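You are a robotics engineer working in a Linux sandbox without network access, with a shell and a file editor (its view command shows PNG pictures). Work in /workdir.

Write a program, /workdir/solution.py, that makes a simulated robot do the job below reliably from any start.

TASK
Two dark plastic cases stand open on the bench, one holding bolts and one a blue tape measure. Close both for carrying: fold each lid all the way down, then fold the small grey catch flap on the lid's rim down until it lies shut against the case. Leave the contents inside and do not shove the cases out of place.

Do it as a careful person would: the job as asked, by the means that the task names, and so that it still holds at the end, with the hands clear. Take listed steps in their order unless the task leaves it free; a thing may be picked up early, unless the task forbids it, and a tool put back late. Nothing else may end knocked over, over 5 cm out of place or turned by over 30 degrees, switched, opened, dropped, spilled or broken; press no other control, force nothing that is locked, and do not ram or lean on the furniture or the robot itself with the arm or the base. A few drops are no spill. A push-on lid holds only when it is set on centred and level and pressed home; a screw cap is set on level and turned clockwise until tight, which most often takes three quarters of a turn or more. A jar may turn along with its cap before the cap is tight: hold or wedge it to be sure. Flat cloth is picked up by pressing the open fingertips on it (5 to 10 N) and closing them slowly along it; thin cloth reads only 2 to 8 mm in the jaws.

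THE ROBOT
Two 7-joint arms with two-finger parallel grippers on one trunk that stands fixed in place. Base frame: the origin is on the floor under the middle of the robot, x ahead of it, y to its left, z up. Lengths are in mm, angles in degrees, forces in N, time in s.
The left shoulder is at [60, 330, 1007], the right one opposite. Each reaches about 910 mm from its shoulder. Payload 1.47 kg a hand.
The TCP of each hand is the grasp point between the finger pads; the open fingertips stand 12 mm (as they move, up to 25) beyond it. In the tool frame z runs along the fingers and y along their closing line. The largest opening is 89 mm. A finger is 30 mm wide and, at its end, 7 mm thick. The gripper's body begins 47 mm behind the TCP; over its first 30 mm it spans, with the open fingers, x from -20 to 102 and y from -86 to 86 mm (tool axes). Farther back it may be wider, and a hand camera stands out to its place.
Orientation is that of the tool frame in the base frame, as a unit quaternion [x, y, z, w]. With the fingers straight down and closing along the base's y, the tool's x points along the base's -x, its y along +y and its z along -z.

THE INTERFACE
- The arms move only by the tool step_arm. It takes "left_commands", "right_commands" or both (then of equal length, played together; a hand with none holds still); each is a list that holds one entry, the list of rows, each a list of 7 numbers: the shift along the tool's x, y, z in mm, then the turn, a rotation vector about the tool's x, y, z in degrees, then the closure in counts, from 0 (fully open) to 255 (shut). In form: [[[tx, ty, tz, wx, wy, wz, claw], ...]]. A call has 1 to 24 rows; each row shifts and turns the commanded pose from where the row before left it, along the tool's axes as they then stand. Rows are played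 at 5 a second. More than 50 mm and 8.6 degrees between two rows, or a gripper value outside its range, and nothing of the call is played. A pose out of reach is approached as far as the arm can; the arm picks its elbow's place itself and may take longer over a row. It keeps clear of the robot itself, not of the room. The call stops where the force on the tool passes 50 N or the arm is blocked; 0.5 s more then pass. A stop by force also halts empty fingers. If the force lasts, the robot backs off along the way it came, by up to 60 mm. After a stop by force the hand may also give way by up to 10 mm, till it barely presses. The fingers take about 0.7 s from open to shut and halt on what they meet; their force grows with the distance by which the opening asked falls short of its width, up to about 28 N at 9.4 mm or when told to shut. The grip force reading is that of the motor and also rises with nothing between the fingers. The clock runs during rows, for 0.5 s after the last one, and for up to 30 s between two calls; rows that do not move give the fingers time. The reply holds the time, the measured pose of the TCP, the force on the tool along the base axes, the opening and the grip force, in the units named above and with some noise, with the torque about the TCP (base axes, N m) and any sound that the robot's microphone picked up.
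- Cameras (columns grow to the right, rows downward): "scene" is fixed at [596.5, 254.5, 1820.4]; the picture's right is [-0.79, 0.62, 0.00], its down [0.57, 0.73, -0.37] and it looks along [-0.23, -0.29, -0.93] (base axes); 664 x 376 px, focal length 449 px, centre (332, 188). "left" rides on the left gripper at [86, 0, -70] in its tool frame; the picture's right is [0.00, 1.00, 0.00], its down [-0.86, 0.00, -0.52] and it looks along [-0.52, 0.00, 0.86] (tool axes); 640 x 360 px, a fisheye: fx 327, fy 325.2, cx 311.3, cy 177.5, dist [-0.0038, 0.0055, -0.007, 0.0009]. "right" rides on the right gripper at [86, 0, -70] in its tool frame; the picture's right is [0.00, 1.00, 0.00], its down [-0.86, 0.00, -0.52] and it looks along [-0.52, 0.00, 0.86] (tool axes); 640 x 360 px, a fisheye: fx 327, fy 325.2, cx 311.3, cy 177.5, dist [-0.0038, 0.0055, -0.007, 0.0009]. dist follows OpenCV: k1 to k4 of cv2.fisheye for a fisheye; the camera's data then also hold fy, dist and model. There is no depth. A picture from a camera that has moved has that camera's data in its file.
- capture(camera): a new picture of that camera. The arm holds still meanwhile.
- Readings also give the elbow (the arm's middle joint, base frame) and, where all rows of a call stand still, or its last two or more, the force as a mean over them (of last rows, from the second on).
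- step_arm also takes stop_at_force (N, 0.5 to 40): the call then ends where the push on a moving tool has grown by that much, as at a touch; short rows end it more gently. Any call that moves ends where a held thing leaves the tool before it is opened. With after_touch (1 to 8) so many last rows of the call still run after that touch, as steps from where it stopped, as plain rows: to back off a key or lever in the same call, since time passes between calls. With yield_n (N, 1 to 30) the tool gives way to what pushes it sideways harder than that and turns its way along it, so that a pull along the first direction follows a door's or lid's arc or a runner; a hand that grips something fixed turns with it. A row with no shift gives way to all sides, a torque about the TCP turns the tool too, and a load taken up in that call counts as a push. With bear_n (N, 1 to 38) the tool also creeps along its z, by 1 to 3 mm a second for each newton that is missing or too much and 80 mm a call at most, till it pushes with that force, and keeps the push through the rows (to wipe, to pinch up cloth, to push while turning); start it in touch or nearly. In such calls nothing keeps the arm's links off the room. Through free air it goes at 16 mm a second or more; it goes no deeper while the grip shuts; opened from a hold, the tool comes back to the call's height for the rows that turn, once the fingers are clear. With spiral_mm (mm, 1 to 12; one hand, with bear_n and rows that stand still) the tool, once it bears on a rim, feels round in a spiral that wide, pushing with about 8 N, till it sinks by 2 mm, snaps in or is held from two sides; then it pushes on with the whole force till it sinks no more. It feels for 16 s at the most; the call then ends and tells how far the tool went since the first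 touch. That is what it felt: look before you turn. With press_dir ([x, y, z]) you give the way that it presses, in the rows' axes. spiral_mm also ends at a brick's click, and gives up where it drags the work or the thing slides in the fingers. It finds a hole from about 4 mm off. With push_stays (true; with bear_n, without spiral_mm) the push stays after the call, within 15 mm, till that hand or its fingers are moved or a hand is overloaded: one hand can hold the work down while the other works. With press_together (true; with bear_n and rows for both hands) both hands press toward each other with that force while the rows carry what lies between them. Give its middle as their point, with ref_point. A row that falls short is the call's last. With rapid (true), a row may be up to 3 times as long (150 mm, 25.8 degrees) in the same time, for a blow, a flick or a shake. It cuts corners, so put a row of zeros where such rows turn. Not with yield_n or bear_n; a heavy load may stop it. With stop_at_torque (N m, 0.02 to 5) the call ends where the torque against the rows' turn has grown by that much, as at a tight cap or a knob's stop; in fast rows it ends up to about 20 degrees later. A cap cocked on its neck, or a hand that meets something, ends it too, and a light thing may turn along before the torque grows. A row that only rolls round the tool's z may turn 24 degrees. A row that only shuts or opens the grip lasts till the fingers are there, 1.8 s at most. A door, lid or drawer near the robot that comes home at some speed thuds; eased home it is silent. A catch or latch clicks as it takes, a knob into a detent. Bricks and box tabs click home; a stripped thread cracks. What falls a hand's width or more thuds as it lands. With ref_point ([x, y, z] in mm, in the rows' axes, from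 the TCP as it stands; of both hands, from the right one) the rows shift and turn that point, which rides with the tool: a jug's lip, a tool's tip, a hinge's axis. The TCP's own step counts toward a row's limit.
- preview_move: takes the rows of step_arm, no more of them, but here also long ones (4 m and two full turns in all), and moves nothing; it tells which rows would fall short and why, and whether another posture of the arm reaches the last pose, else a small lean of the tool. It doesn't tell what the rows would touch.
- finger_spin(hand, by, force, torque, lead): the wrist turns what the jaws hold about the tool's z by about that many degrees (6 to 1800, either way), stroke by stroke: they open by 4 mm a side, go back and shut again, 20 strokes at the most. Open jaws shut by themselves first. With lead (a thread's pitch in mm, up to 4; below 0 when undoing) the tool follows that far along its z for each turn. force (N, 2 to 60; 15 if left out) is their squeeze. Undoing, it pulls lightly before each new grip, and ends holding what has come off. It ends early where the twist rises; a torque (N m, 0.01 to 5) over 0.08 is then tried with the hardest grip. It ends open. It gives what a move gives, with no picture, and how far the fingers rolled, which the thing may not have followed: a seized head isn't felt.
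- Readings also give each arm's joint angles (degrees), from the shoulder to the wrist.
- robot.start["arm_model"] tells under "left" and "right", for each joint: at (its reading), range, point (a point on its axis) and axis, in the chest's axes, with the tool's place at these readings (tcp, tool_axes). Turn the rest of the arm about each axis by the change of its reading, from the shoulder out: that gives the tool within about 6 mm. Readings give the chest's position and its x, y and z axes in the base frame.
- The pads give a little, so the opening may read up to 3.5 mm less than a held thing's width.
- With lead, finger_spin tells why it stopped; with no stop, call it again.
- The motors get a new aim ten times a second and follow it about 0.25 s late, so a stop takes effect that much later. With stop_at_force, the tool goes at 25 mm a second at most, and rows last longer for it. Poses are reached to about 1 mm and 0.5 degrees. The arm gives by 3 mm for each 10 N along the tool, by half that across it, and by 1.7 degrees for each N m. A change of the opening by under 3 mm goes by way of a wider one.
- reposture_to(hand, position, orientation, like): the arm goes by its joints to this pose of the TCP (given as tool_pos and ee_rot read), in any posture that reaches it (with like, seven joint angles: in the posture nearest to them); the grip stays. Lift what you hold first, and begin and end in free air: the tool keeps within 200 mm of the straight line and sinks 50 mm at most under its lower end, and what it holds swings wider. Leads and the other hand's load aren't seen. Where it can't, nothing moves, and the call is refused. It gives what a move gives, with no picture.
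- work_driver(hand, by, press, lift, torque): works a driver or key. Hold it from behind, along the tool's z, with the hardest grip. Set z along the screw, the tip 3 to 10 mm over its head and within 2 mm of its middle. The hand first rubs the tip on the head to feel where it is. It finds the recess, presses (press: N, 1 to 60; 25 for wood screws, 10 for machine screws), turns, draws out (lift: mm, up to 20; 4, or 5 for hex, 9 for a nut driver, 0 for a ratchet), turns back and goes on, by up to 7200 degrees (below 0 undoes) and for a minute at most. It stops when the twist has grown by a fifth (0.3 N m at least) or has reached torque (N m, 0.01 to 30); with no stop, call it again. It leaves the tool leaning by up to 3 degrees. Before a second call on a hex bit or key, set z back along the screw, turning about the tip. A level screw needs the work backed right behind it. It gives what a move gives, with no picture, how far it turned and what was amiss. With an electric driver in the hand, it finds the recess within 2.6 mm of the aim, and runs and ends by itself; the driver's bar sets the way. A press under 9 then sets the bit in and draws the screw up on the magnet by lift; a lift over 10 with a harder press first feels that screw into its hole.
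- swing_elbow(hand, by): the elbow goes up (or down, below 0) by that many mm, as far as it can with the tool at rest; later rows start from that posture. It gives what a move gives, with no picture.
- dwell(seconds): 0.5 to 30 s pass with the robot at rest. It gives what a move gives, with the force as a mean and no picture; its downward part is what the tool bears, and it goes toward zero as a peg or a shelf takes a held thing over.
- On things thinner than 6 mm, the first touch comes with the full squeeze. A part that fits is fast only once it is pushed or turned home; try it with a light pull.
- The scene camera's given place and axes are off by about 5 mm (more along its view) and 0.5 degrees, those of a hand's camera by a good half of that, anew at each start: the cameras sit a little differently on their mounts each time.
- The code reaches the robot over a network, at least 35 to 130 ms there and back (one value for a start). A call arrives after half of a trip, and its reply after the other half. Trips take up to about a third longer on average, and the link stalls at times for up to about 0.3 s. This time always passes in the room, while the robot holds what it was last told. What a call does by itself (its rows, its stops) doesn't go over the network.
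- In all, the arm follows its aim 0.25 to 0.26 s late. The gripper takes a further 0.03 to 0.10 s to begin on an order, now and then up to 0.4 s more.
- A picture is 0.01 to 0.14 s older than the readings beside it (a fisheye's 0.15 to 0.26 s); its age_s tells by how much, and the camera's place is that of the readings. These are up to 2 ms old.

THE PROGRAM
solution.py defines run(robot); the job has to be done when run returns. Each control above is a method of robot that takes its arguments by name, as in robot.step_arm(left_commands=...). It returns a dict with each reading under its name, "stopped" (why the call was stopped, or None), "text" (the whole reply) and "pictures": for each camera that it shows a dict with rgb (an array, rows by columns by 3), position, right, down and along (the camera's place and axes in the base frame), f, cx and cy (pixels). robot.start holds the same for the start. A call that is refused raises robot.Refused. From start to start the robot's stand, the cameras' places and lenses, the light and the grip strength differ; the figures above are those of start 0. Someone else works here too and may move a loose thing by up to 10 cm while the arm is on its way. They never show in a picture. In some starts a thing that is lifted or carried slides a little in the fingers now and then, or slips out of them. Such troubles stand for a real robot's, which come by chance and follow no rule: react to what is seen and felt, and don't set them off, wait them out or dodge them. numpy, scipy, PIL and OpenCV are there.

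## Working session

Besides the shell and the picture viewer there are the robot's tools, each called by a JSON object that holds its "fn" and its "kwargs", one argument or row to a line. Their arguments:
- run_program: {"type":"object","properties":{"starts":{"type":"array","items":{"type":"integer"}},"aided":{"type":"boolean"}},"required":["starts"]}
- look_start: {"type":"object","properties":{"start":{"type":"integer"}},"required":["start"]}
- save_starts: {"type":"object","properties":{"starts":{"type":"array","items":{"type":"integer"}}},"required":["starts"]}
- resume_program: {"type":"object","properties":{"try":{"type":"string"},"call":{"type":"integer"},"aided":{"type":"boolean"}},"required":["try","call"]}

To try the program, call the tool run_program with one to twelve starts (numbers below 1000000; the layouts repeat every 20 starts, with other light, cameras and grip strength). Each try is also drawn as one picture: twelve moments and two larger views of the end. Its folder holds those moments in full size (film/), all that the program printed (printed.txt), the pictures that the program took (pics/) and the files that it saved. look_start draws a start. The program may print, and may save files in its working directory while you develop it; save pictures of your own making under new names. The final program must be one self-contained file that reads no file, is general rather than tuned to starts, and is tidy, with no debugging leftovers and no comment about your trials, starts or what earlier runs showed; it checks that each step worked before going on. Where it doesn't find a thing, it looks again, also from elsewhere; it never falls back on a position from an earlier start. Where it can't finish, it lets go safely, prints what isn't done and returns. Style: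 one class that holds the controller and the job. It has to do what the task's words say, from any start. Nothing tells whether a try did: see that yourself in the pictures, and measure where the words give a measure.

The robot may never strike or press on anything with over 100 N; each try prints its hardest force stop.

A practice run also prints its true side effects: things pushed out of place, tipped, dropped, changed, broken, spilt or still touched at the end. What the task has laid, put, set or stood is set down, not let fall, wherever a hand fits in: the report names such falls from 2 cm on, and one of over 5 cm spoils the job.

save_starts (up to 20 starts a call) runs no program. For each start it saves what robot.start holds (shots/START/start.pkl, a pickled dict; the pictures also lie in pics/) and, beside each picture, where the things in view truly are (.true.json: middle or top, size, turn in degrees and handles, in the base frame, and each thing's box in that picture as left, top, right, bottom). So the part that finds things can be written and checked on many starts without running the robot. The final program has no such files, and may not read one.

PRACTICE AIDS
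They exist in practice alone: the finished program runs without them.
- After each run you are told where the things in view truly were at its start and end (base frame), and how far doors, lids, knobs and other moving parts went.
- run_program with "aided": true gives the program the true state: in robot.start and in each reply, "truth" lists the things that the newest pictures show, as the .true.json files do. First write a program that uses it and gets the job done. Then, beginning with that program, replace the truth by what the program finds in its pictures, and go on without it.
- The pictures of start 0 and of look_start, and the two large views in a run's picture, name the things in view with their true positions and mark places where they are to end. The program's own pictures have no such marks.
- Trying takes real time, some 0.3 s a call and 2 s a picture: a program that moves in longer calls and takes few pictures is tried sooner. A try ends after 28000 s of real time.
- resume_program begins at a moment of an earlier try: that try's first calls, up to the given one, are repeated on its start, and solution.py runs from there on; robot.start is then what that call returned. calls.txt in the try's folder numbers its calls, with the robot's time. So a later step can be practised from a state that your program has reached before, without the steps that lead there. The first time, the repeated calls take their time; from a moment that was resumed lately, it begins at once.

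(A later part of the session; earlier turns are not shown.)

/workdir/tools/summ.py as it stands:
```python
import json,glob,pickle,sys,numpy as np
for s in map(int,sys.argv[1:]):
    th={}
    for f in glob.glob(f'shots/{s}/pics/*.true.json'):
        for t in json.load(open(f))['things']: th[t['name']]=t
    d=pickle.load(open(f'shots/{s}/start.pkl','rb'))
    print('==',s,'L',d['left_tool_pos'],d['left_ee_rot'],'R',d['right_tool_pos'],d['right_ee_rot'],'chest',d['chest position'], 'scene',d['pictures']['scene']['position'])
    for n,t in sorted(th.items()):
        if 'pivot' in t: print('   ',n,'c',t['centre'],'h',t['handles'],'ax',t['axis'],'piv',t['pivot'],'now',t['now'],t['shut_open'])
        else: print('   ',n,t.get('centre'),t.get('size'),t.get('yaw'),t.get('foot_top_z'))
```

```bash
cd /workdir; python3 tools/summ.py $(seq 10 19)
```

```text
== 10 L [299.7, 113.4, 1300.0] [0.0, 1.0, 0.0, 0.0] R [335.4, -201.8, 1257.7] [0.0, 1.0, 0.001, 0.001] chest [-0.0, 0.0, 1006.9] scene [ 630.2  -14.9 1833.7]
    cable case catch c [564.0, 100.0, 1061.0] h [[567.0, 100.0, 1069.0]] ax [0.0, 1.0, 0.0] piv [564.0, 100.0, 1052.0] now 90.0 [0.0, 90.0]
    cable case lid c [586.0, 100.0, 992.0] h [[564.0, 52.0, 1049.0]] ax [0.0, 1.0, 0.0] piv [592.0, 100.0, 930.0] now 73.9 [0.0, 110.0]
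    copper wire reel [500.0, -368.0, 932.0] [84.0, 80.0, 65.0] -90.0 [900.0, 965.0]
    sensor case [538.0, -150.0, 928.0] [140.0, 154.0, 56.0] -90.0 [900.0, 956.0]
    sensor case catch c [584.0, -150.0, 1084.0] h [[588.0, -150.0, 1092.0]] ax [0.0, 1.0, 0.0] piv [584.0, -150.0, 1075.0] now 90.0 [0.0, 90.0]
    sensor case lid c [615.0, -150.0, 1018.0] h [[584.0, -192.0, 1072.0]] ax [0.0, 1.0, 0.0] piv [612.0, -150.0, 953.0] now 74.0 [0.0, 110.0]
    tape measure [550.0, -150.0, 937.0] [72.0, 32.0, 67.0] -90.0 [904.0, 971.0]
    ten-millimetre bolt [500.0, 100.0, 913.0] [58.0, 20.0, 17.0] -90.0 [904.0, 921.0]
== 11 L [305.6, 96.5, 1257.8] [0.0, 1.0, 0.0, 0.0] R [355.8, -163.2, 1262.4] [0.0, 1.0, 0.0, 0.0] chest [-0.0, 0.3, 1006.9] scene [ 621.9  159.1 1825.4]
    bit case [768.0, -141.0, 1247.0] [100.0, 154.0, 33.0] -90.0 [1231.0, 1264.0]
    bit case catch c [714.0, -141.0, 1258.0] h [[709.0, -141.0, 1251.0]] ax [0.0, 1.0, 0.0] piv [717.0, -141.0, 1267.0] now -0.0 [0.0, 90.0]
    bit case lid c [781.0, -141.0, 1272.0] h [[720.0, -171.0, 1266.0]] ax [0.0, 1.0, 0.0] piv [842.0, -141.0, 1260.0] now -0.0 [0.0, 110.0]
    cable case [518.0, 150.0, 917.0] [160.0, 154.0, 33.0] -90.0 [900.0, 933.0]
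    cable case catch c [564.0, 150.0, 1061.0] h [[567.0, 150.0, 1069.0]] ax [0.0, 1.0, 0.0] piv [564.0, 150.0, 1052.0] now 90.0 [0.0, 90.0]
    cable case lid c [586.0, 150.0, 992.0] h [[564.0, 102.0, 1049.0]] ax [0.0, 1.0, 0.0] piv [592.0, 150.0, 930.0] now 73.9 [0.0, 110.0]
    copper wire reel [500.0, -318.0, 932.0] [84.0, 80.0, 65.0] -90.0 [900.0, 965.0]
    sensor case [538.0, -100.0, 928.0] [140.0, 154.0, 56.0] -90.0 [900.0, 956.0]
    sensor case catch c [584.0, -100.0, 1084.0] h [[588.0, -100.0, 1092.0]] ax [0.0, 1.0, 0.0] piv [584.0, -100.0, 1075.0] now 90.0 [0.0, 90.0]
    sensor case lid c [615.0, -100.0, 1018.0] h [[584.0, -142.0, 1072.0]] ax [0.0, 1.0, 0.0] piv [612.0, -100.0, 953.0] now 74.0 [0.0, 110.0]
    socket set case [768.0, -309.0, 1249.0] [200.0, 154.0, 37.0] -90.0 [1231.0, 1267.0]
    socket set case catch c [714.0, -309.0, 1262.0] h [[709.0, -309.0, 1255.0]] ax [0.0, 1.0, 0.0] piv [717.0, -309.0, 1271.0] now -0.0 [0.0, 90.0]
    tape measure [550.0, -100.0, 937.0] [72.0, 32.0, 67.0] -90.0 [904.0, 971.0]
    ten-millimetre bolt [560.0, 150.0, 913.0] [58.0, 20.0, 17.0] -90.0 [904.0, 921.0]
== 12 L [378.5, 100.6, 1203.4] [0.0, 1.0, 0.0, 0.0] R [296.0, -122.6, 1280.0] [0.0, 1.0, 0.0, 0.0] chest [0.1, -0.1, 1007.0] scene [ 672.3  -70.4 1816.1]
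    cable case [518.0, 100.0, 917.0] [160.0, 154.0, 33.0] -90.0 [900.0, 933.0]
    cable case catch c [564.0, 100.0, 1061.0] h [[567.0, 100.0, 1069.0]] ax [0.0, 1.0, 0.0] piv [564.0, 100.0, 1052.0] now 90.0 [0.0, 90.0]
    cable case lid c [586.0, 100.0, 992.0] h [[564.0, 52.0, 1049.0]] ax [0.0, 1.0, 0.0] piv [592.0, 100.0, 930.0] now 73.9 [0.0, 110.0]
    charger case [768.0, 195.0, 1184.0] [160.0, 154.0, 37.0] -90.0 [1166.0, 1202.0]
    charger case catch c [715.0, 195.0, 1197.0] h [[709.0, 195.0, 1190.0]] ax [0.0, 1.0, 0.0] piv [717.0, 195.0, 1206.0] now -0.0 [0.0, 90.0]
    charger case lid c [780.0, 195.0, 1212.0] h [[720.0, 147.0, 1205.0]] ax [0.0, 1.0, 0.0] piv [842.0, 195.0, 1199.0] now -0.0 [0.0, 110.0]
    sensor case [538.0, -150.0, 928.0] [140.0, 154.0, 56.0] -90.0 [900.0, 956.0]
    sensor case catch c [584.0, -150.0, 1084.0] h [[588.0, -150.0, 1092.0]] ax [0.0, 1.0, 0.0] piv [584.0, -150.0, 1075.0] now 90.0 [0.0, 90.0]
    sensor case lid c [615.0, -150.0, 1018.0] h [[584.0, -192.0, 1072.0]] ax [0.0, 1.0, 0.0] piv [612.0, -150.0, 953.0] now 74.0 [0.0, 110.0]
    tape measure [550.0, -150.0, 937.0] [72.0, 32.0, 67.0] -90.0 [904.0, 971.0]
    ten-millimetre bolt [560.0, 100.0, 913.0] [58.0, 20.0, 17.0] -90.0 [904.0, 921.0]
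== 13 L [344.8, 185.3, 1260.7] [0.0, 1.0, 0.0, 0.0] R [299.7, -113.1, 1299.4] [0.0, 1.0, 0.0, 0.0] chest [-0.1, -0.1, 1007.1] scene [ 652.4   55.8 1820.9]
    cable case [518.0, 150.0, 917.0] [160.0, 154.0, 33.0] -90.0 [900.0, 933.0]
    cable case catch c [564.0, 150.0, 1061.0] h [[567.0, 150.0, 1069.0]] ax [0.0, 1.0, 0.0] piv [564.0, 150.0, 1052.0] now 90.0 [0.0, 90.0]
    cable case lid c [586.0, 150.0, 992.0] h [[564.0, 102.0, 1049.0]] ax [0.0, 1.0, 0.0] piv [592.0, 150.0, 930.0] now 73.9 [0.0, 110.0]
    charger case [768.0, 245.0, 1184.0] [160.0, 154.0, 37.0] -90.0 [1166.0, 1202.0]
    sensor case catch c [584.0, -100.0, 1084.0] h [[588.0, -100.0, 1092.0]] ax [0.0, 1.0, 0.0] piv [584.0, -100.0, 1075.0] now 90.0 [0.0, 90.0]
    sensor case lid c [615.0, -100.0, 1018.0] h [[584.0, -142.0, 1072.0]] ax [0.0, 1.0, 0.0] piv [612.0, -100.0, 953.0] now 74.0 [0.0, 110.0]
    tape measure [550.0, -100.0, 937.0] [72.0, 32.0, 67.0] -90.0 [904.0, 971.0]
    ten-millimetre bolt [560.0, 150.0, 913.0] [58.0, 20.0, 17.0] -90.0 [904.0, 921.0]
== 14 L [362.5, 148.1, 1245.0] [0.0, 1.0, 0.0, 0.0] R [341.2, -192.1, 1227.5] [0.0, 1.0, 0.0, 0.0] chest [-0.0, -0.2, 1006.9] scene [ 772.2 -132.6 2148.5]
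    bit case [768.0, -191.0, 1247.0] [100.0, 154.0, 33.0] -90.0 [1231.0, 1264.0]
    bit case catch c [714.0, -191.0, 1258.0] h [[709.0, -191.0, 1251.0]] ax [0.0, 1.0, 0.0] piv [717.0, -191.0, 1267.0] now -0.0 [0.0, 90.0]
    cable case [518.0, 100.0, 917.0] [160.0, 154.0, 33.0] -90.0 [900.0, 933.0]
    cable case catch c [564.0, 100.0, 1061.0] h [[567.0, 100.0, 1069.0]] ax [0.0, 1.0, 0.0] piv [564.0, 100.0, 1052.0] now 90.0 [0.0, 90.0]
    cable case lid c [586.0, 100.0, 992.0] h [[564.0, 52.0, 1049.0]] ax [0.0, 1.0, 0.0] piv [592.0, 100.0, 930.0] now 73.9 [0.0, 110.0]
    charger case [768.0, 195.0, 1184.0] [160.0, 154.0, 37.0] -90.0 [1166.0, 1202.0]
    charger case lid c [780.0, 195.0, 1212.0] h [[720.0, 147.0, 1205.0]] ax [0.0, 1.0, 0.0] piv [842.0, 195.0, 1199.0] now -0.0 [0.0, 110.0]
    copper wire reel [500.0, -368.0, 932.0] [84.0, 80.0, 65.0] -90.0 [900.0, 965.0]
    sensor case [538.0, -150.0, 928.0] [140.0, 154.0, 56.0] -90.0 [900.0, 956.0]
    sensor case catch c [584.0, -150.0, 1084.0] h [[588.0, -150.0, 1092.0]] ax [0.0, 1.0, 0.0] piv [584.0, -150.0, 1075.0] now 90.0 [0.0, 90.0]
    sensor case lid c [615.0, -150.0, 1018.0] h [[584.0, -192.0, 1072.0]] ax [0.0, 1.0, 0.0] piv [612.0, -150.0, 953.0] now 74.0 [0.0, 110.0]
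    socket set case catch c [714.0, -359.0, 1262.0] h [[709.0, -359.0, 1255.0]] ax [0.0, 1.0, 0.0] piv [717.0, -359.0, 1271.0] now -0.0 [0.0, 90.0]
    tape measure [550.0, -150.0, 937.0] [72.0, 32.0, 67.0] -90.0 [904.0, 971.0]
    ten-millimetre bolt [560.0, 100.0, 913.0] [58.0, 20.0, 17.0] -90.0 [904.0, 921.0]
== 15 L [292.5, 130.4, 1290.9] [0.0, 1.0, 0.0, 0.0] R [298.8, -115.7, 1291.5] [0.0, 1.0, 0.0, 0.0] chest [-0.1, -0.1, 1007.1] scene [ 690.7   41.7 1815. ]
    cable case [518.0, 150.0, 917.0] [160.0, 154.0, 33.0] -90.0 [900.0, 933.0]
    cable case catch c [564.0, 150.0, 1061.0] h [[567.0, 150.0, 1069.0]] ax [0.0, 1.0, 0.0] piv [564.0, 150.0, 1052.0] now 90.0 [0.0, 90.0]
    cable case lid c [586.0, 150.0, 992.0] h [[564.0, 102.0, 1049.0]] ax [0.0, 1.0, 0.0] piv [592.0, 150.0, 930.0] now 73.9 [0.0, 110.0]
    sensor case [538.0, -100.0, 928.0] [140.0, 154.0, 56.0] -90.0 [900.0, 956.0]
    sensor case catch c [584.0, -100.0, 1084.0] h [[588.0, -100.0, 1092.0]] ax [0.0, 1.0, 0.0] piv [584.0, -100.0, 1075.0] now 90.0 [0.0, 90.0]
    sensor case lid c [615.0, -100.0, 1018.0] h [[584.0, -142.0, 1072.0]] ax [0.0, 1.0, 0.0] piv [612.0, -100.0, 953.0] now 74.0 [0.0, 110.0]
    tape measure [550.0, -100.0, 937.0] [72.0, 32.0, 67.0] -90.0 [904.0, 971.0]
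    ten-millimetre bolt [530.0, 150.0, 913.0] [58.0, 20.0, 17.0] -90.0 [904.0, 921.0]
== 16 L [297.6, 118.5, 1298.3] [0.001, 1.0, 0.0, 0.0] R [283.7, -148.9, 1321.7] [0.0, 1.0, 0.0, 0.0] chest [-0.0, -0.0, 1007.2] scene [ 600.2 -188.2 1823.4]
    cable case catch c [564.0, 100.0, 1061.0] h [[567.0, 100.0, 1069.0]] ax [0.0, 1.0, 0.0] piv [564.0, 100.0, 1052.0] now 90.0 [0.0, 90.0]
    cable case lid c [586.0, 100.0, 992.0] h [[564.0, 52.0, 1049.0]] ax [0.0, 1.0, 0.0] piv [592.0, 100.0, 930.0] now 73.9 [0.0, 110.0]
    charger case catch c [715.0, 195.0, 1197.0] h [[709.0, 195.0, 1190.0]] ax [0.0, 1.0, 0.0] piv [717.0, 195.0, 1206.0] now -0.0 [0.0, 90.0]
    sensor case catch c [584.0, -150.0, 1084.0] h [[588.0, -150.0, 1092.0]] ax [0.0, 1.0, 0.0] piv [584.0, -150.0, 1075.0] now 90.0 [0.0, 90.0]
    sensor case lid c [615.0, -150.0, 1018.0] h [[584.0, -192.0, 1072.0]] ax [0.0, 1.0, 0.0] piv [612.0, -150.0, 953.0] now 74.0 [0.0, 110.0]
    ten-millimetre bolt [500.0, 100.0, 913.0] [58.0, 20.0, 17.0] -90.0 [904.0, 921.0]
== 17 L [288.9, 138.1, 1317.2] [0.0, 1.0, 0.0, 0.0] R [296.5, -122.0, 1309.7] [0.0, 1.0, 0.0, 0.0] chest [0.0, 0.1, 1007.0] scene [ 630.2   27.8 1837.4]
    cable case catch c [564.0, 150.0, 1061.0] h [[567.0, 150.0, 1069.0]] ax [0.0, 1.0, 0.0] piv [564.0, 150.0, 1052.0] now 90.0 [0.0, 90.0]
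    cable case lid c [586.0, 150.0, 992.0] h [[564.0, 102.0, 1049.0]] ax [0.0, 1.0, 0.0] piv [592.0, 150.0, 930.0] now 73.9 [0.0, 110.0]
    sensor case catch c [584.0, -100.0, 1084.0] h [[588.0, -100.0, 1092.0]] ax [0.0, 1.0, 0.0] piv [584.0, -100.0, 1075.0] now 90.0 [0.0, 90.0]
    sensor case lid c [615.0, -100.0, 1018.0] h [[584.0, -142.0, 1072.0]] ax [0.0, 1.0, 0.0] piv [612.0, -100.0, 953.0] now 74.0 [0.0, 110.0]
== 18 L [367.2, 135.8, 1229.0] [0.0, 1.0, 0.0, 0.0] R [289.5, -137.1, 1299.0] [0.0, 1.0, 0.0, 0.0] chest [-0.0, -0.0, 1007.1] scene [ 624.5   16.4 1839.5]
    cable case [518.0, 150.0, 917.0] [160.0, 154.0, 33.0] -90.0 [900.0, 933.0]
    cable case catch c [564.0, 150.0, 1061.0] h [[567.0, 150.0, 1069.0]] ax [0.0, 1.0, 0.0] piv [564.0, 150.0, 1052.0] now 90.0 [0.0, 90.0]
    cable case lid c [586.0, 150.0, 992.0] h [[564.0, 102.0, 1049.0]] ax [0.0, 1.0, 0.0] piv [592.0, 150.0, 930.0] now 73.9 [0.0, 110.0]
    sensor case [538.0, -100.0, 928.0] [140.0, 154.0, 56.0] -90.0 [900.0, 956.0]
    sensor case catch c [584.0, -100.0, 1084.0] h [[588.0, -100.0, 1092.0]] ax [0.0, 1.0, 0.0] piv [584.0, -100.0, 1075.0] now 90.0 [0.0, 90.0]
    sensor case lid c [615.0, -100.0, 1018.0] h [[584.0, -142.0, 1072.0]] ax [0.0, 1.0, 0.0] piv [612.0, -100.0, 953.0] now 74.0 [0.0, 110.0]
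    tape measure [550.0, -100.0, 937.0] [72.0, 32.0, 67.0] -90.0 [904.0, 971.0]
    ten-millimetre bolt [560.0, 150.0, 913.0] [58.0, 20.0, 17.0] -90.0 [904.0, 921.0]
== 19 L [293.8, 128.0, 1307.8] [0.0, 1.0, 0.0, 0.0] R [357.1, -160.7, 1238.8] [0.0, 1.0, 0.0, 0.0] chest [-0.1, -0.0, 1006.9] scene [ 753.4 -220.6 2147.3]
    bit case [768.0, -141.0, 1247.0] [100.0, 154.0, 33.0] -90.0 [1231.0, 1264.0]
    bit case catch c [714.0, -141.0, 1258.0] h [[709.0, -141.0, 1251.0]] ax [0.0, 1.0, 0.0] piv [717.0, -141.0, 1267.0] now -0.0 [0.0, 90.0]
    bit case lid c [781.0, -141.0, 1272.0] h [[720.0, -171.0, 1266.0]] ax [0.0, 1.0, 0.0] piv [842.0, -141.0, 1260.0] now -0.0 [0.0, 110.0]
    cable case catch c [564.0, 150.0, 1061.0] h [[567.0, 150.0, 1069.0]] ax [0.0, 1.0, 0.0] piv [564.0, 150.0, 1052.0] now 90.0 [0.0, 90.0]
    cable case lid c [586.0, 150.0, 992.0] h [[564.0, 102.0, 1049.0]] ax [0.0, 1.0, 0.0] piv [592.0, 150.0, 930.0] now 73.9 [0.0, 110.0]
    copper wire reel [500.0, -318.0, 932.0] [84.0, 80.0, 65.0] -90.0 [900.0, 965.0]
    sensor case [538.0, -100.0, 928.0] [140.0, 154.0, 56.0] -90.0 [900.0, 956.0]
    sensor case catch c [584.0, -100.0, 1084.0] h [[588.0, -100.0, 1092.0]] ax [0.0, 1.0, 0.0] piv [584.0, -100.0, 1075.0] now 90.0 [0.0, 90.0]
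    sensor case lid c [615.0, -100.0, 1018.0] h [[584.0, -142.0, 1072.0]] ax [0.0, 1.0, 0.0] piv [612.0, -100.0, 953.0] now 74.0 [0.0, 110.0]
    socket set case [768.0, -309.0, 1249.0] [200.0, 154.0, 37.0] -90.0 [1231.0, 1267.0]
    tape measure [550.0, -100.0, 937.0] [72.0, 32.0, 67.0] -90.0 [904.0, 971.0]
    ten-millimetre bolt [500.0, 150.0, 913.0] [58.0, 20.0, 17.0] -90.0 [904.0, 921.0]
```

```bash
cd /workdir; cat > tools/mont.py <<'E'
import sys,cv2,numpy as np
out=sys.argv[1]; cols=int(sys.argv[2]); sc=float(sys.argv[3]); gam=float(sys.argv[4]); fs=sys.argv[5:]
ims=[]
for f in fs:
    im=cv2.imread(f); im=(255*(im/255.)**gam).astype(np.uint8)
    im=cv2.resize(im,None,fx=sc,fy=sc,interpolation=cv2.INTER_AREA if sc<1 else cv2.INTER_CUBIC)
    cv2.putText(im,f[-32:],(3,12),0,0.4,(0,255,255),1); ims.append(im)
H=max(i.shape[0] for i in ims);W=max(i.shape[1] for i in ims)
rows=(len(ims)+cols-1)//cols
M=np.zeros((rows*H,cols*W,3),np.uint8)
for k,i in enumerate(ims): M[k//cols*H:k//cols*H+i.shape[0],k%cols*W:k%cols*W+i.shape[1]]=i
cv2.imwrite(out,M)
E
python3 tools/mont.py viz/m_scene.png 4 0.7 0.8 $(for s in $(seq 0 19); do echo shots/$s/pics/000_scene.png; done)
python3 tools/mont.py viz/m_left.png 4 0.7 0.8 $(for s in $(seq 0 19); do echo shots/$s/pics/000_left.png; done)
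```

```text
(no output)
```

View /workdir/viz/m_scene.png

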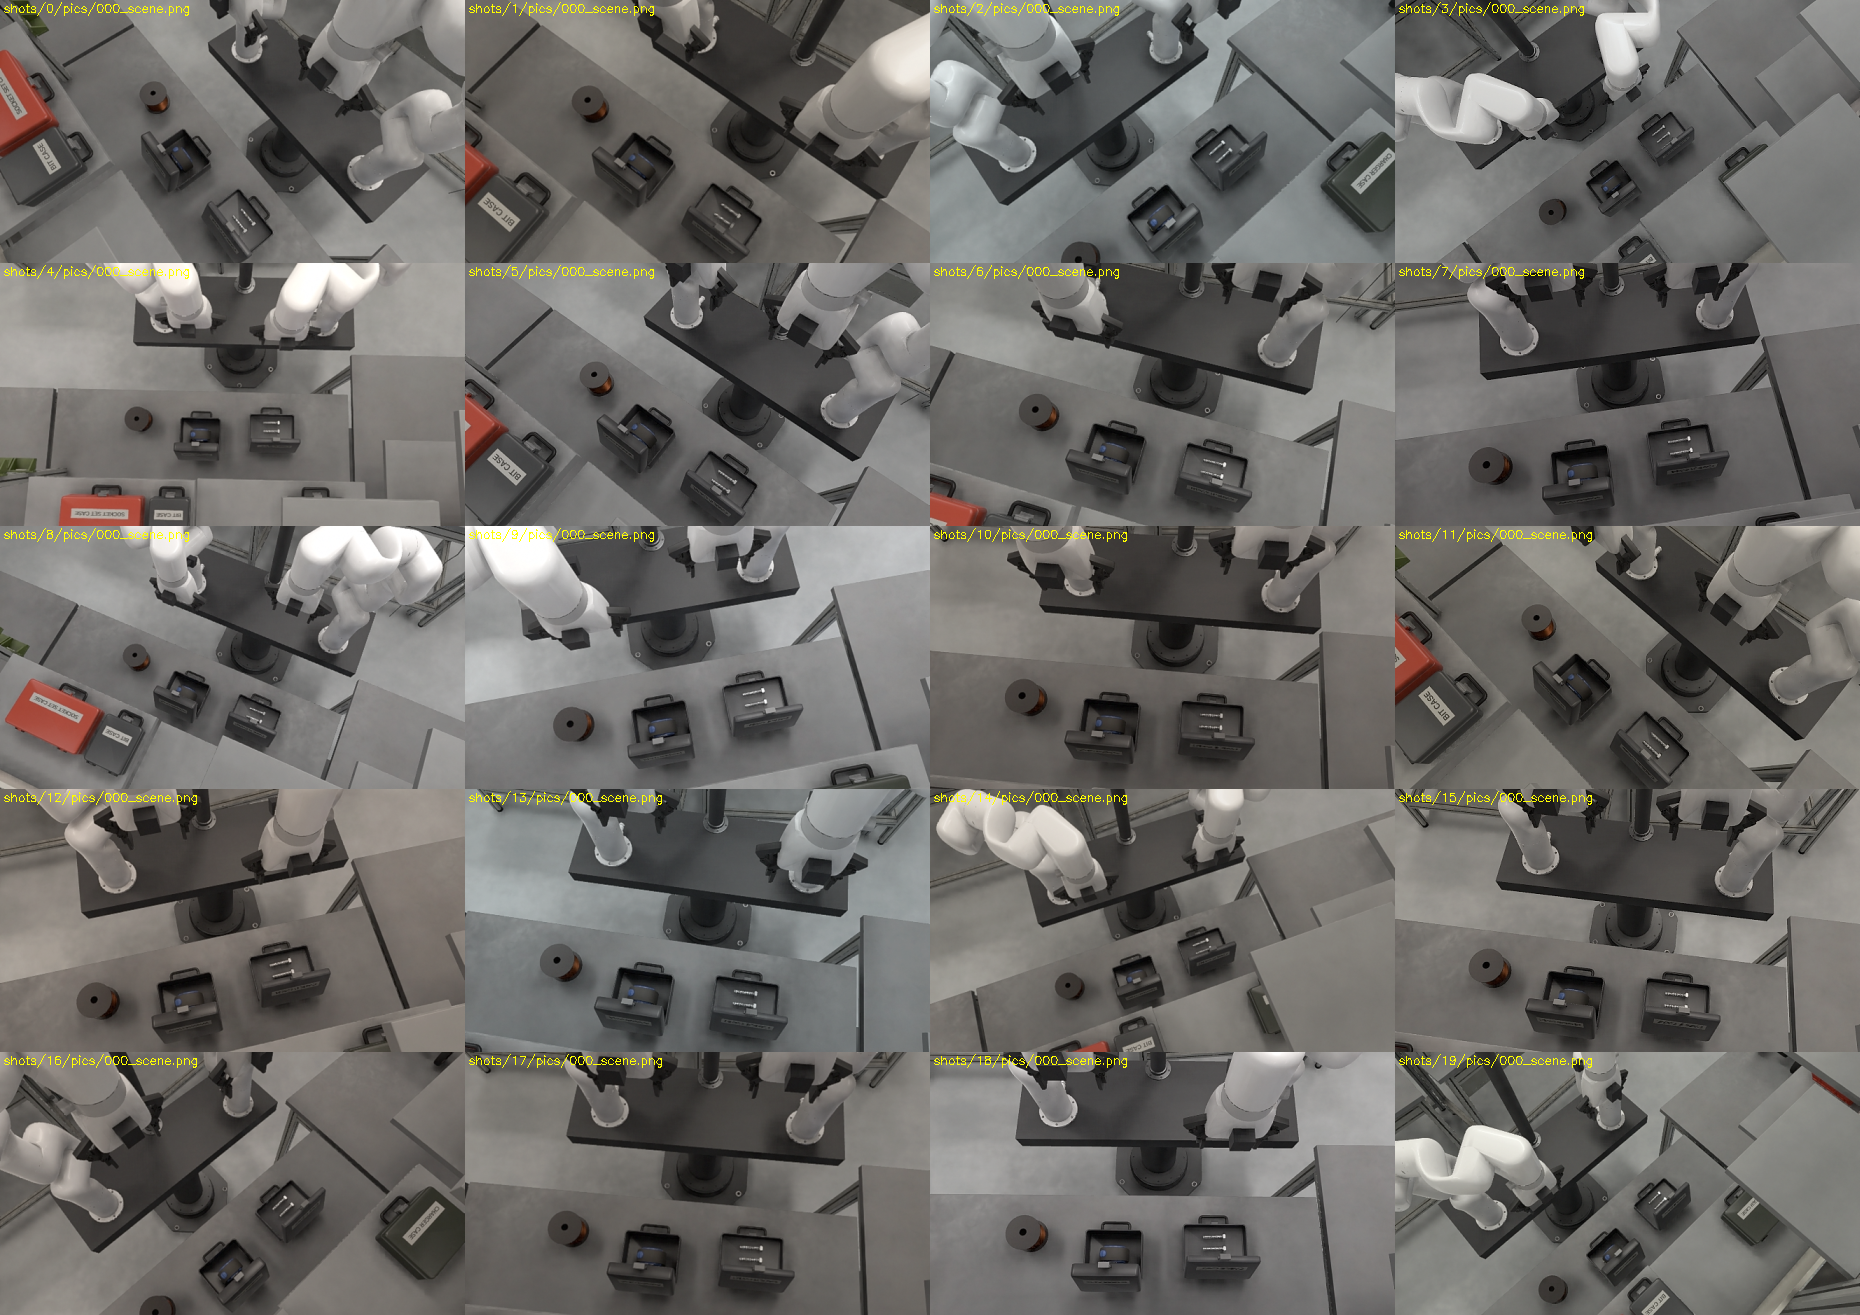

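View /workdir/viz/m_left.png

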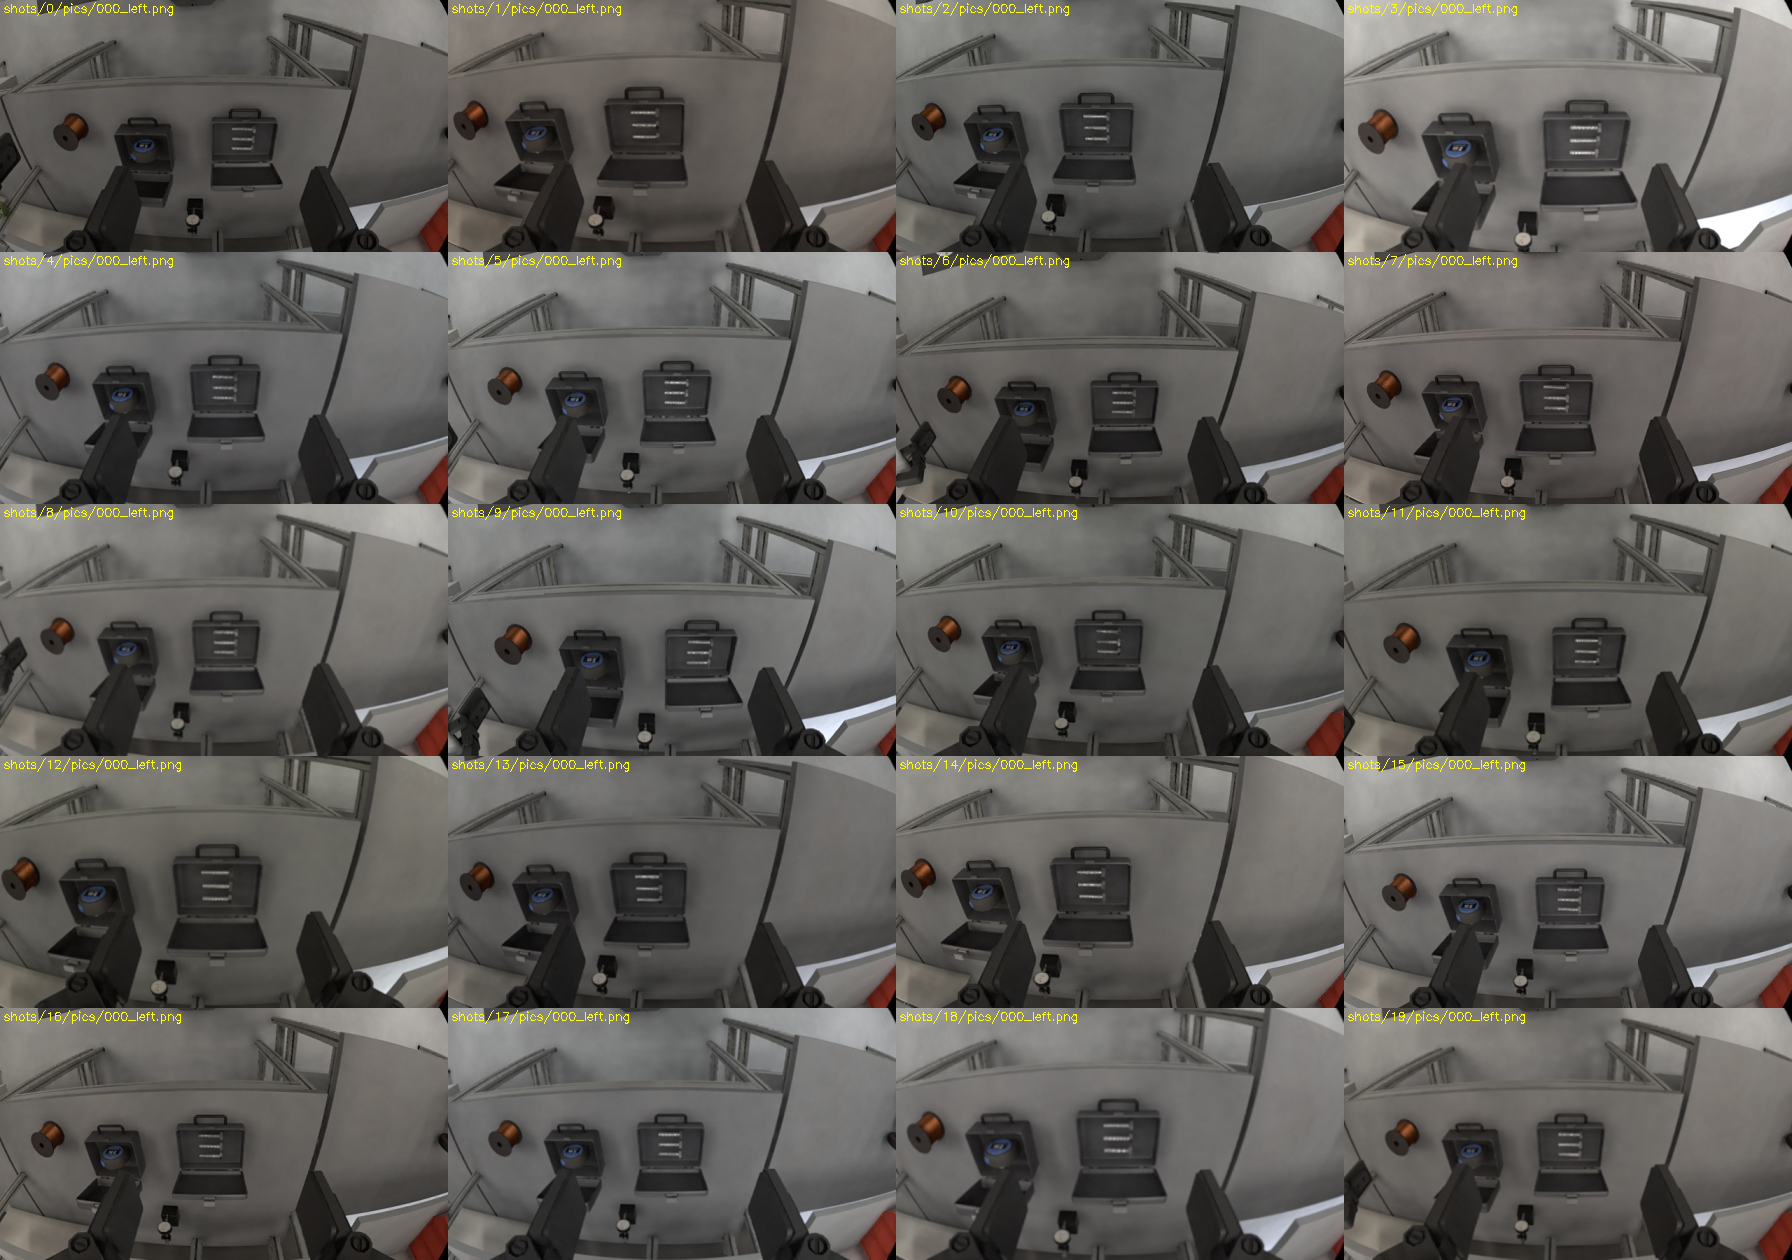

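```bash
cd /workdir; cat > tools/base.py <<'E'
import numpy as np, pickle
from scipy.spatial.transform import Rotation as Rot

DOWN = np.diag([-1.0, 1.0, -1.0])

def ori(pitch=0.0, yaw=0.0, roll=0.0):
    """pitch>0: fingers point forward"""
    return (Rot.from_euler('z', yaw, degrees=True) * Rot.from_euler('y', -pitch, degrees=True)).as_matrix() @ DOWN @ Rot.from_euler('z', roll, degrees=True).as_matrix()

class B:
    def __init__(s, robot):
        s.robot = robot; s.r = robot.start
        s.claw = {h: (0 if s.r[h+'_width'] > 80 else int(round(255*(1-s.r[h+'_width']/89.0)))) for h in ('left','right')}
        s.log=[]
    def pose(s, h):
        return np.array(s.r[h+'_tool_pos'], float), Rot.from_quat(s.r[h+'_ee_rot']).as_matrix()
    def rows(s, h, path, step=35.0, turn=7.0):
        p, R = s.pose(h); rows = []
        for q, Q in path:
            q = np.array(q, float)
            rv = Rot.from_matrix(R.T @ Q).as_rotvec(degrees=True)
            n = max(1, int(np.ceil(max(np.linalg.norm(q-p)/step, np.linalg.norm(rv)/turn))))
            d = (q-p)/n
            for i in range(n):
                rows.append([*map(float,R.T@d), *map(float,rv/n), s.claw[h]])
                R = R @ Rot.from_rotvec(rv/n, degrees=True).as_matrix()
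            p = q
        return rows
    def go(s, h, path, step=35.0, turn=7.0, claw=None, still=0, **kw):
        if claw is not None: s.claw[h] = claw
        rows = s.rows(h, path, step, turn) + [[0,0,0,0,0,0,s.claw[h]]]*still
        for i in range(0, len(rows), 24):
            s.r = s.robot.step_arm(**{h+'_commands': [rows[i:i+24]]}, **kw)
            if s.r['stopped']: break
        s.show(h, path[-1][0] if path else None)
        return s.r
    def show(s,h,aim=None):
        r=s.r
        extra=[l for l in r['text'].split('\n') if not l.startswith(('left_','right_','chest','clock'))]
        tr=''
        for t in r.get('truth',[]) or []:
            if 'now' in t and t['name'].startswith(('cable','sensor')): tr+=f" {t['name']}={t['now']}@{t['pivot']}"
        print(f"t={r['clock']} {h} aim={None if aim is None else np.round(aim,1)} p={r[h+'_tool_pos']} F={r[h+'_ft_force']} T={r[h+'_torque']} w={r[h+'_width']} stop={r['stopped']} {extra} pics={list(r.get('pictures',{}))}{tr}")
    def cap(s, c):
        r = s.robot.capture(camera=c)
        s.r = {**s.r, **r}
        return r['pictures'][c]
E
cat > tools/e1.py <<'E'
def run(robot):
    b=B(robot)
    print(robot.start.get('truth'))
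    yl,yr=200,-50
    b.go('right',[((330,-250,1250),ori(0))])
    b.go('left',[((430,yl,1130),ori(0))]); b.cap('left'); print(b.r['text']); print(b.r.keys())
    b.go('left',[((430,yl,1050),ori(15))]); b.cap('left')
    b.go('left',[((400,yl,1030),ori(40))]); b.cap('left'); print(b.r['text'])
    b.go('left',[((400,yl,1150),ori(60))]); b.cap('left'); print(b.r['text'])
    b.go('left',[((430,yl,1150),ori(0))])
    b.go('left',[((500,yl+140,1130),ori(0,-90))]); b.cap('left'); print(b.r['text'])
    b.go('left',[((500,yl+140,1020),ori(20,-90))]); b.cap('left'); print(b.r['text'])
    b.go('left',[((480,yl+140,1180),ori(0,-45)),((330,yl+100,1250),ori(0,0))])
    b.go('right',[((450,yr,1150),ori(0))]); b.cap('right')
    b.go('right',[((450,yr,1070),ori(15))]); b.cap('right')
    b.go('right',[((420,yr,1050),ori(40))]); b.cap('right'); print(b.r['text'])
    b.go('right',[((400,yr,1150),ori(60))]); b.cap('right'); print(b.r['text'])
    b.go('right',[((430,yr,1180),ori(0))])
    b.go('right',[((520,yr-130,1150),ori(0,90))]); b.cap('right'); print(b.r['text'])
    b.go('right',[((520,yr-130,1070),ori(20,90))]); b.cap('right'); print(b.r['text'])
    b.cap('scene')
E
cat tools/base.py tools/e1.py > solution.py
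```

```text
(no output)
```

{"fn": "run_program", "kwargs": {
  "starts": [0],
  "aided": true
}}

```text
start 0: the program ran to its end; ended at 33 s after 29 calls; force stops 0; side effects: none; picture: runs/002_start0/film.png
truly, at the start (base frame, mm): cable case lid middle [586.0, 200.0, 992.0], turned to 73.9 degrees (shut 0.0, open 110.0); cable case catch middle [564.0, 200.0, 1061.0], turned to 90.0 degrees (shut 0.0, open 90.0); sensor case lid middle [615.0, -50.0, 1018.0], turned to 74.0 degrees (shut 0.0, open 110.0); sensor case catch middle [584.0, -50.0, 1084.0], turned to 90.0 degrees (shut 0.0, open 90.0); bit case catch middle [714.0, -91.0, 1258.0], turned to -0.0 degrees (shut 0.0, open 90.0); tape measure middle [550.0, -50.0, 937.0], turned -90.0 degrees; copper wire reel middle [500.0, -268.0, 932.0], turned -90.0 degrees; sensor case middle [538.0, -50.0, 928.0], turned -90.0 degrees; socket set case catch middle [714.0, -259.0, 1262.0], turned to -0.0 degrees (shut 0.0, open 90.0)
truly, at the end (base frame, mm): cable case lid middle [586.0, 200.0, 992.0], turned to 73.9 degrees (shut 0.0, open 110.0); cable case catch middle [564.0, 200.0, 1061.0], turned to 90.0 degrees (shut 0.0, open 90.0); sensor case lid middle [615.0, -50.0, 1018.0], turned to 74.0 degrees (shut 0.0, open 110.0); sensor case catch middle [584.0, -50.0, 1084.0], turned to 90.0 degrees (shut 0.0, open 90.0); bit case catch middle [714.0, -91.0, 1258.0], turned to -0.0 degrees (shut 0.0, open 90.0); tape measure middle [550.0, -50.0, 937.0], turned -90.0 degrees; copper wire reel middle [500.0, -268.0, 932.0], turned -90.0 degrees; sensor case middle [538.0, -50.0, 928.0], turned -90.0 degrees; socket set case catch middle [714.0, -259.0, 1262.0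], turned to -0.0 degrees (shut 0.0, open 90.0); bit case middle [768.0, -91.0, 1247.0], turned -90.0 degrees; bit case lid middle [781.0, -91.0, 1272.0], turned to -0.0 degrees (shut 0.0, open 110.0); socket set case middle [768.0, -259.0, 1249.0], turned -90.0 degrees; socket set case lid middle [780.0, -259.0, 1277.0], turned to -0.0 degrees (shut 0.0, open 110.0); charger case catch middle [714.0, 295.0, 1197.0], turned to -0.0 degrees (shut 0.0, open 90.0); ten-millimetre bolt middle [500.0, 200.0, 913.0], turned -90.0 degrees; ten-millimetre bolt middle [530.0, 200.0, 913.0], turned -90.0 degrees
truly, parts that move: cable case lid turns from 0 (shut) to 110 (open) degrees: 73.9 at the start, 73.9 to 73.9 on the way, 73.9 at the end; cable case catch turns from 0 (shut) to 90 (open) degrees: 90 at the start, 90 to 90 on the way, 90 at the end; sensor case lid turns from 0 (shut) to 110 (open) degrees: 74 at the start, 74 to 74 on the way, 74 at the end; sensor case catch turns from 0 (shut) to 90 (open) degrees: 90 at the start, 90 to 90 on the way, 90 at the end; bit case catch turns from 0 (shut) to 90 (open) degrees: -0 at the start, -0 to -0 on the way, -0 at the end; socket set case catch turns from 0 (shut) to 90 (open) degrees: -0 at the start, -0 to -0 on the way, -0 at the end; charger case catch turns from 0 (shut) to 90 (open) degrees: -0 at the start, -0 to -0 on the way, -0 at the end; charger case lid turns from 0 (shut) to 110 (open) degrees: -0 at the start, -0 to -0 on the way, -0 at the end
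 -50.6, 1070.1] F=[1.1, -0.5, -0.2] T=[-0.03, 0.01, 0.01] w=88.5 stop=None ["right joints allow a turn about the tool's z of: [310.0, -40.0]"] pics=[] cable case lid=73.9@[592.0, 200.0, 930.0] cable case catch=90.0@[564.0, 200.0, 1052.0] sensor case lid=74.0@[612.0, -50.0, 953.0] sensor case catch=90.0@[584.0, -50.0, 1075.0]
t=23.4 right aim=[ 420  -50 1050] p=[420.1, -50.8, 1049.0] F=[-0.1, -0.7, -0.1] T=[0.0, 0.0, 0.04] w=88.5 stop=None ["right joints allow a turn about the tool's z of: [340.0, -70.0]"] pics=[] cable case lid=73.9@[592.0, 200.0, 930.0] cable case catch=90.0@[564.0, 200.0, 1052.0] sensor case lid=74.0@[612.0, -50.0, 953.0] sensor case catch=90.0@[584.0, -50.0, 1075.0]
taken
t=24.7 right aim=[ 400  -50 1150] p=[399.3, -49.9, 1149.2] F=[-0.4, -0.6, -0.4] T=[0.01, -0.04, 0.01] w=88.5 stop=None ["right joints allow a turn about the tool's z of: [340.0, -80.0]"] pics=[] cable case lid=73.9@[592.0, 200.0, 930.0] cable case catch=90.0@[564.0, 200.0, 1052.0] sensor case lid=74.0@[612.0, -50.0, 953.0] sensor case catch=90.0@[584.0, -50.0, 1075.0]
taken
t=27.2 right aim=[ 430  -50 1180] p=[429.4, -48.5, 1181.0] F=[-0.5, 0.5, 0.4] T=[0.03, 0.02, 0.01] w=88.5 stop=None ["right joints allow a turn about the tool's z of: [310.0, -30.0]"] pics=[] cable case lid=73.9@[592.0, 200.0, 930.0] cable case catch=90.0@[564.0, 200.0, 1052.0] sensor case lid=74.0@[612.0, -50.0, 953.0] sensor case catch=90.0@[584.0, -50.0, 1075.0]
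t=31.8 right aim=[ 520 -180 1150] p=[495.1, -145.2, 1158.0] F=[0.0, 0.7, 0.8] T=[0.01, -0.01, 0.01] w=88.5 stop=None ['right hand out of reach, approached as far as the arm can: row 10 (row 10: joint 7 at its end (1 is at the shoulder); short by 6.0 mm and 4.0 degrees)', "right joints allow a turn about the tool's z of: [350.0, 0.0]"] pics=[] cable case lid=73.9@[592.0, 200.0, 930.0] cable case catch=90.0@[564.0, 200.0, 1052.0] sensor case lid=74.0@[612.0, -50.0, 953.0] sensor case catch=90.0@[584.0, -50.0, 1075.0]
taken
t=32.7 right aim=[ 520 -180 1070] p=[495.9, -146.1, 1157.1] F=[-0.1, -0.8, 0.4] T=[0.03, 0.0, -0.04] w=88.5 stop=None ['right hand out of reach, approached as far as the arm can: row 1 (row 1: joint 7 at its end (1 is at the shoulder); short by 18.0 mm and 6.0 degrees)', "right joints allow a turn about the tool's z of: [350.0, 0.0]"] pics=[] cable case lid=73.9@[592.0, 200.0, 930.0] cable case catch=90.0@[564.0, 200.0, 1052.0] sensor case lid=74.0@[612.0, -50.0, 953.0] sensor case catch=90.0@[584.0, -50.0, 1075.0]
taken
```

```bash
cd /workdir; ls runs/002_start0 runs/002_start0/pics; cut -c1-230 runs/002_start0/printed.txt | head -30; cat runs/002_start0/calls.txt | cut -c1-200 | head -8
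```

```text
runs/002_start0:
calls.txt
film
film.png
pics
printed.txt
solution.py

runs/002_start0/pics:
000_left.json
000_left.png
000_right.json
000_right.png
000_scene.json
000_scene.png
003_left.json
003_left.png
006_left.json
006_left.png
008_left.json
008_left.png
010_left.json
010_left.png
014_left.json
014_left.png
017_left.json
017_left.png
020_right.json
020_right.png
023_right.json
023_right.png
025_right.json
025_right.png
027_right.json
027_right.png
031_right.json
031_right.png
034_right.json
034_right.png
035_scene.json
035_scene.png
[{'name': 'cable case lid', 'centre': [586.0, 200.0, 992.0], 'handles': [[564.0, 152.0, 1049.0]], 'moves': 'turns', 'axis': [0.0, 1.0, 0.0], 'pivot': [592.0, 200.0, 930.0], 'now': 73.9, 'shut_open': [0.0, 110.0]}, {'name': 'cable 
t=1.6 right aim=[ 330 -250 1250] p=[329.5, -250.5, 1250.3] F=[-0.4, 0.4, 0.2] T=[-0.03, -0.07, -0.03] w=88.5 stop=None ["right joints allow a turn about the tool's z of: [360.0, -90.0]"] pics=[] cable case lid=73.9@[592.0, 200.0, 
t=3.6 left aim=[ 430  200 1130] p=[430.9, 200.3, 1129.1] F=[-0.5, 0.1, -0.4] T=[0.05, 0.01, -0.01] w=88.8 stop=None ["left joints allow a turn about the tool's z of: [20.0, -340.0]"] pics=[] cable case lid=73.9@[592.0, 200.0, 930.
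taken
dict_keys(['stopped', 'text', 'clock', 'left_tool_pos', 'left_ee_rot', 'left_ft_force', 'left_torque', 'left_width', 'left_finger_force', 'left_joint angles', 'left_elbow', 'right_tool_pos', 'right_ee_rot', 'right_ft_force', 'righ
t=5.1 left aim=[ 430  200 1050] p=[430.7, 199.5, 1050.9] F=[-0.2, 1.0, -0.1] T=[0.03, 0.03, 0.0] w=88.8 stop=None ["left joints allow a turn about the tool's z of: [70.0, -360.0]"] pics=[] cable case lid=73.9@[592.0, 200.0, 930.0]
t=6.6 left aim=[ 400  200 1030] p=[398.8, 200.6, 1029.4] F=[-1.0, -0.7, 0.8] T=[-0.01, 0.03, 0.02] w=88.8 stop=None ["left joints allow a turn about the tool's z of: [60.0, -360.0]"] pics=[] cable case lid=73.9@[592.0, 200.0, 930.
taken
t=8.1 left aim=[ 400  200 1150] p=[400.4, 199.8, 1150.3] F=[0.9, 0.2, 0.4] T=[0.02, -0.02, 0.02] w=88.8 stop=None ["left joints allow a turn about the tool's z of: [60.0, -340.0]"] pics=[] cable case lid=73.9@[592.0, 200.0, 930.0]
taken
t=10.6 left aim=[ 430  200 1150] p=[429.3, 199.4, 1150.6] F=[-0.9, 0.1, 0.5] T=[0.01, 0.03, 0.01] w=88.8 stop=None ["left joints allow a turn about the tool's z of: [20.0, -340.0]"] pics=[] cable case lid=73.9@[592.0, 200.0, 930.0
t=13.9 left aim=[ 500  340 1130] p=[477.1, 297.3, 1136.4] F=[0.2, -0.1, -0.1] T=[0.02, -0.01, -0.02] w=88.8 stop=None ['left hand out of reach, approached as far as the arm can: row 10 (row 10: joint 7 at its end (1 is at the shou
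taken
t=15.6 left aim=[ 500  340 1020] p=[477.9, 296.5, 1135.3] F=[-0.2, 0.1, -0.1] T=[0.03, 0.01, 0.01] w=88.8 stop=None ['left hand out of reach, approached as far as the arm can: row 1 (row 1: joint 7 at its end (1 is at the shoulder
taken
t=18.3 left aim=[ 330  300 1250] p=[330.1, 300.6, 1249.4] F=[0.5, 0.4, -0.6] T=[-0.02, 0.02, -0.01] w=88.8 stop=None ["left joints allow a turn about the tool's z of: [60.0, -350.0]"] pics=[] cable case lid=73.9@[592.0, 200.0, 930
t=20.5 right aim=[ 450  -50 1150] p=[450.3, -48.8, 1150.8] F=[-0.5, 0.1, 0.3] T=[-0.02, -0.01, 0.02] w=88.5 stop=None ["right joints allow a turn about the tool's z of: [320.0, -30.0]"] pics=[] cable case lid=73.9@[592.0, 200.0, 9
t=21.9 right aim=[ 450  -50 1070] p=[450.0, -50.6, 1070.1] F=[1.1, -0.5, -0.2] T=[-0.03, 0.01, 0.01] w=88.5 stop=None ["right joints allow a turn about the tool's z of: [310.0, -40.0]"] pics=[] cable case lid=73.9@[592.0, 200.0, 9
t=23.4 right aim=[ 420  -50 1050] p=[420.1, -50.8, 1049.0] F=[-0.1, -0.7, -0.1] T=[0.0, 0.0, 0.04] w=88.5 stop=None ["right joints allow a turn about the tool's z of: [340.0, -70.0]"] pics=[] cable case lid=73.9@[592.0, 200.0, 930
taken
t=24.7 right aim=[ 400  -50 1150] p=[399.3, -49.9, 1149.2] F=[-0.4, -0.6, -0.4] T=[0.01, -0.04, 0.01] w=88.5 stop=None ["right joints allow a turn about the tool's z of: [340.0, -80.0]"] pics=[] cable case lid=73.9@[592.0, 200.0, 
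taken
t=27.2 right aim=[ 430  -50 1180] p=[429.4, -48.5, 1181.0] F=[-0.5, 0.5, 0.4] T=[0.03, 0.02, 0.01] w=88.5 stop=None ["right joints allow a turn about the tool's z of: [310.0, -30.0]"] pics=[] cable case lid=73.9@[592.0, 200.0, 930
t=31.8 right aim=[ 520 -180 1150] p=[495.1, -145.2, 1158.0] F=[0.0, 0.7, 0.8] T=[0.01, -0.01, 0.01] w=88.5 stop=None ['right hand out of reach, approached as far as the arm can: row 10 (row 10: joint 7 at its end (1 is at the shou
taken
t=32.7 right aim=[ 520 -180 1070] p=[495.9, -146.1, 1157.1] F=[-0.1, -0.8, 0.4] T=[0.03, 0.0, -0.04] w=88.5 stop=None ['right hand out of reach, approached as far as the arm can: row 1 (row 1: joint 7 at its end (1 is at the shoul
taken
1 1.6 s step_arm
2 3.6 s step_arm
3 3.9 s capture
4 5.1 s step_arm
5 5.2 s capture
6 6.6 s step_arm
7 6.7 s capture
8 8.1 s step_arm
```

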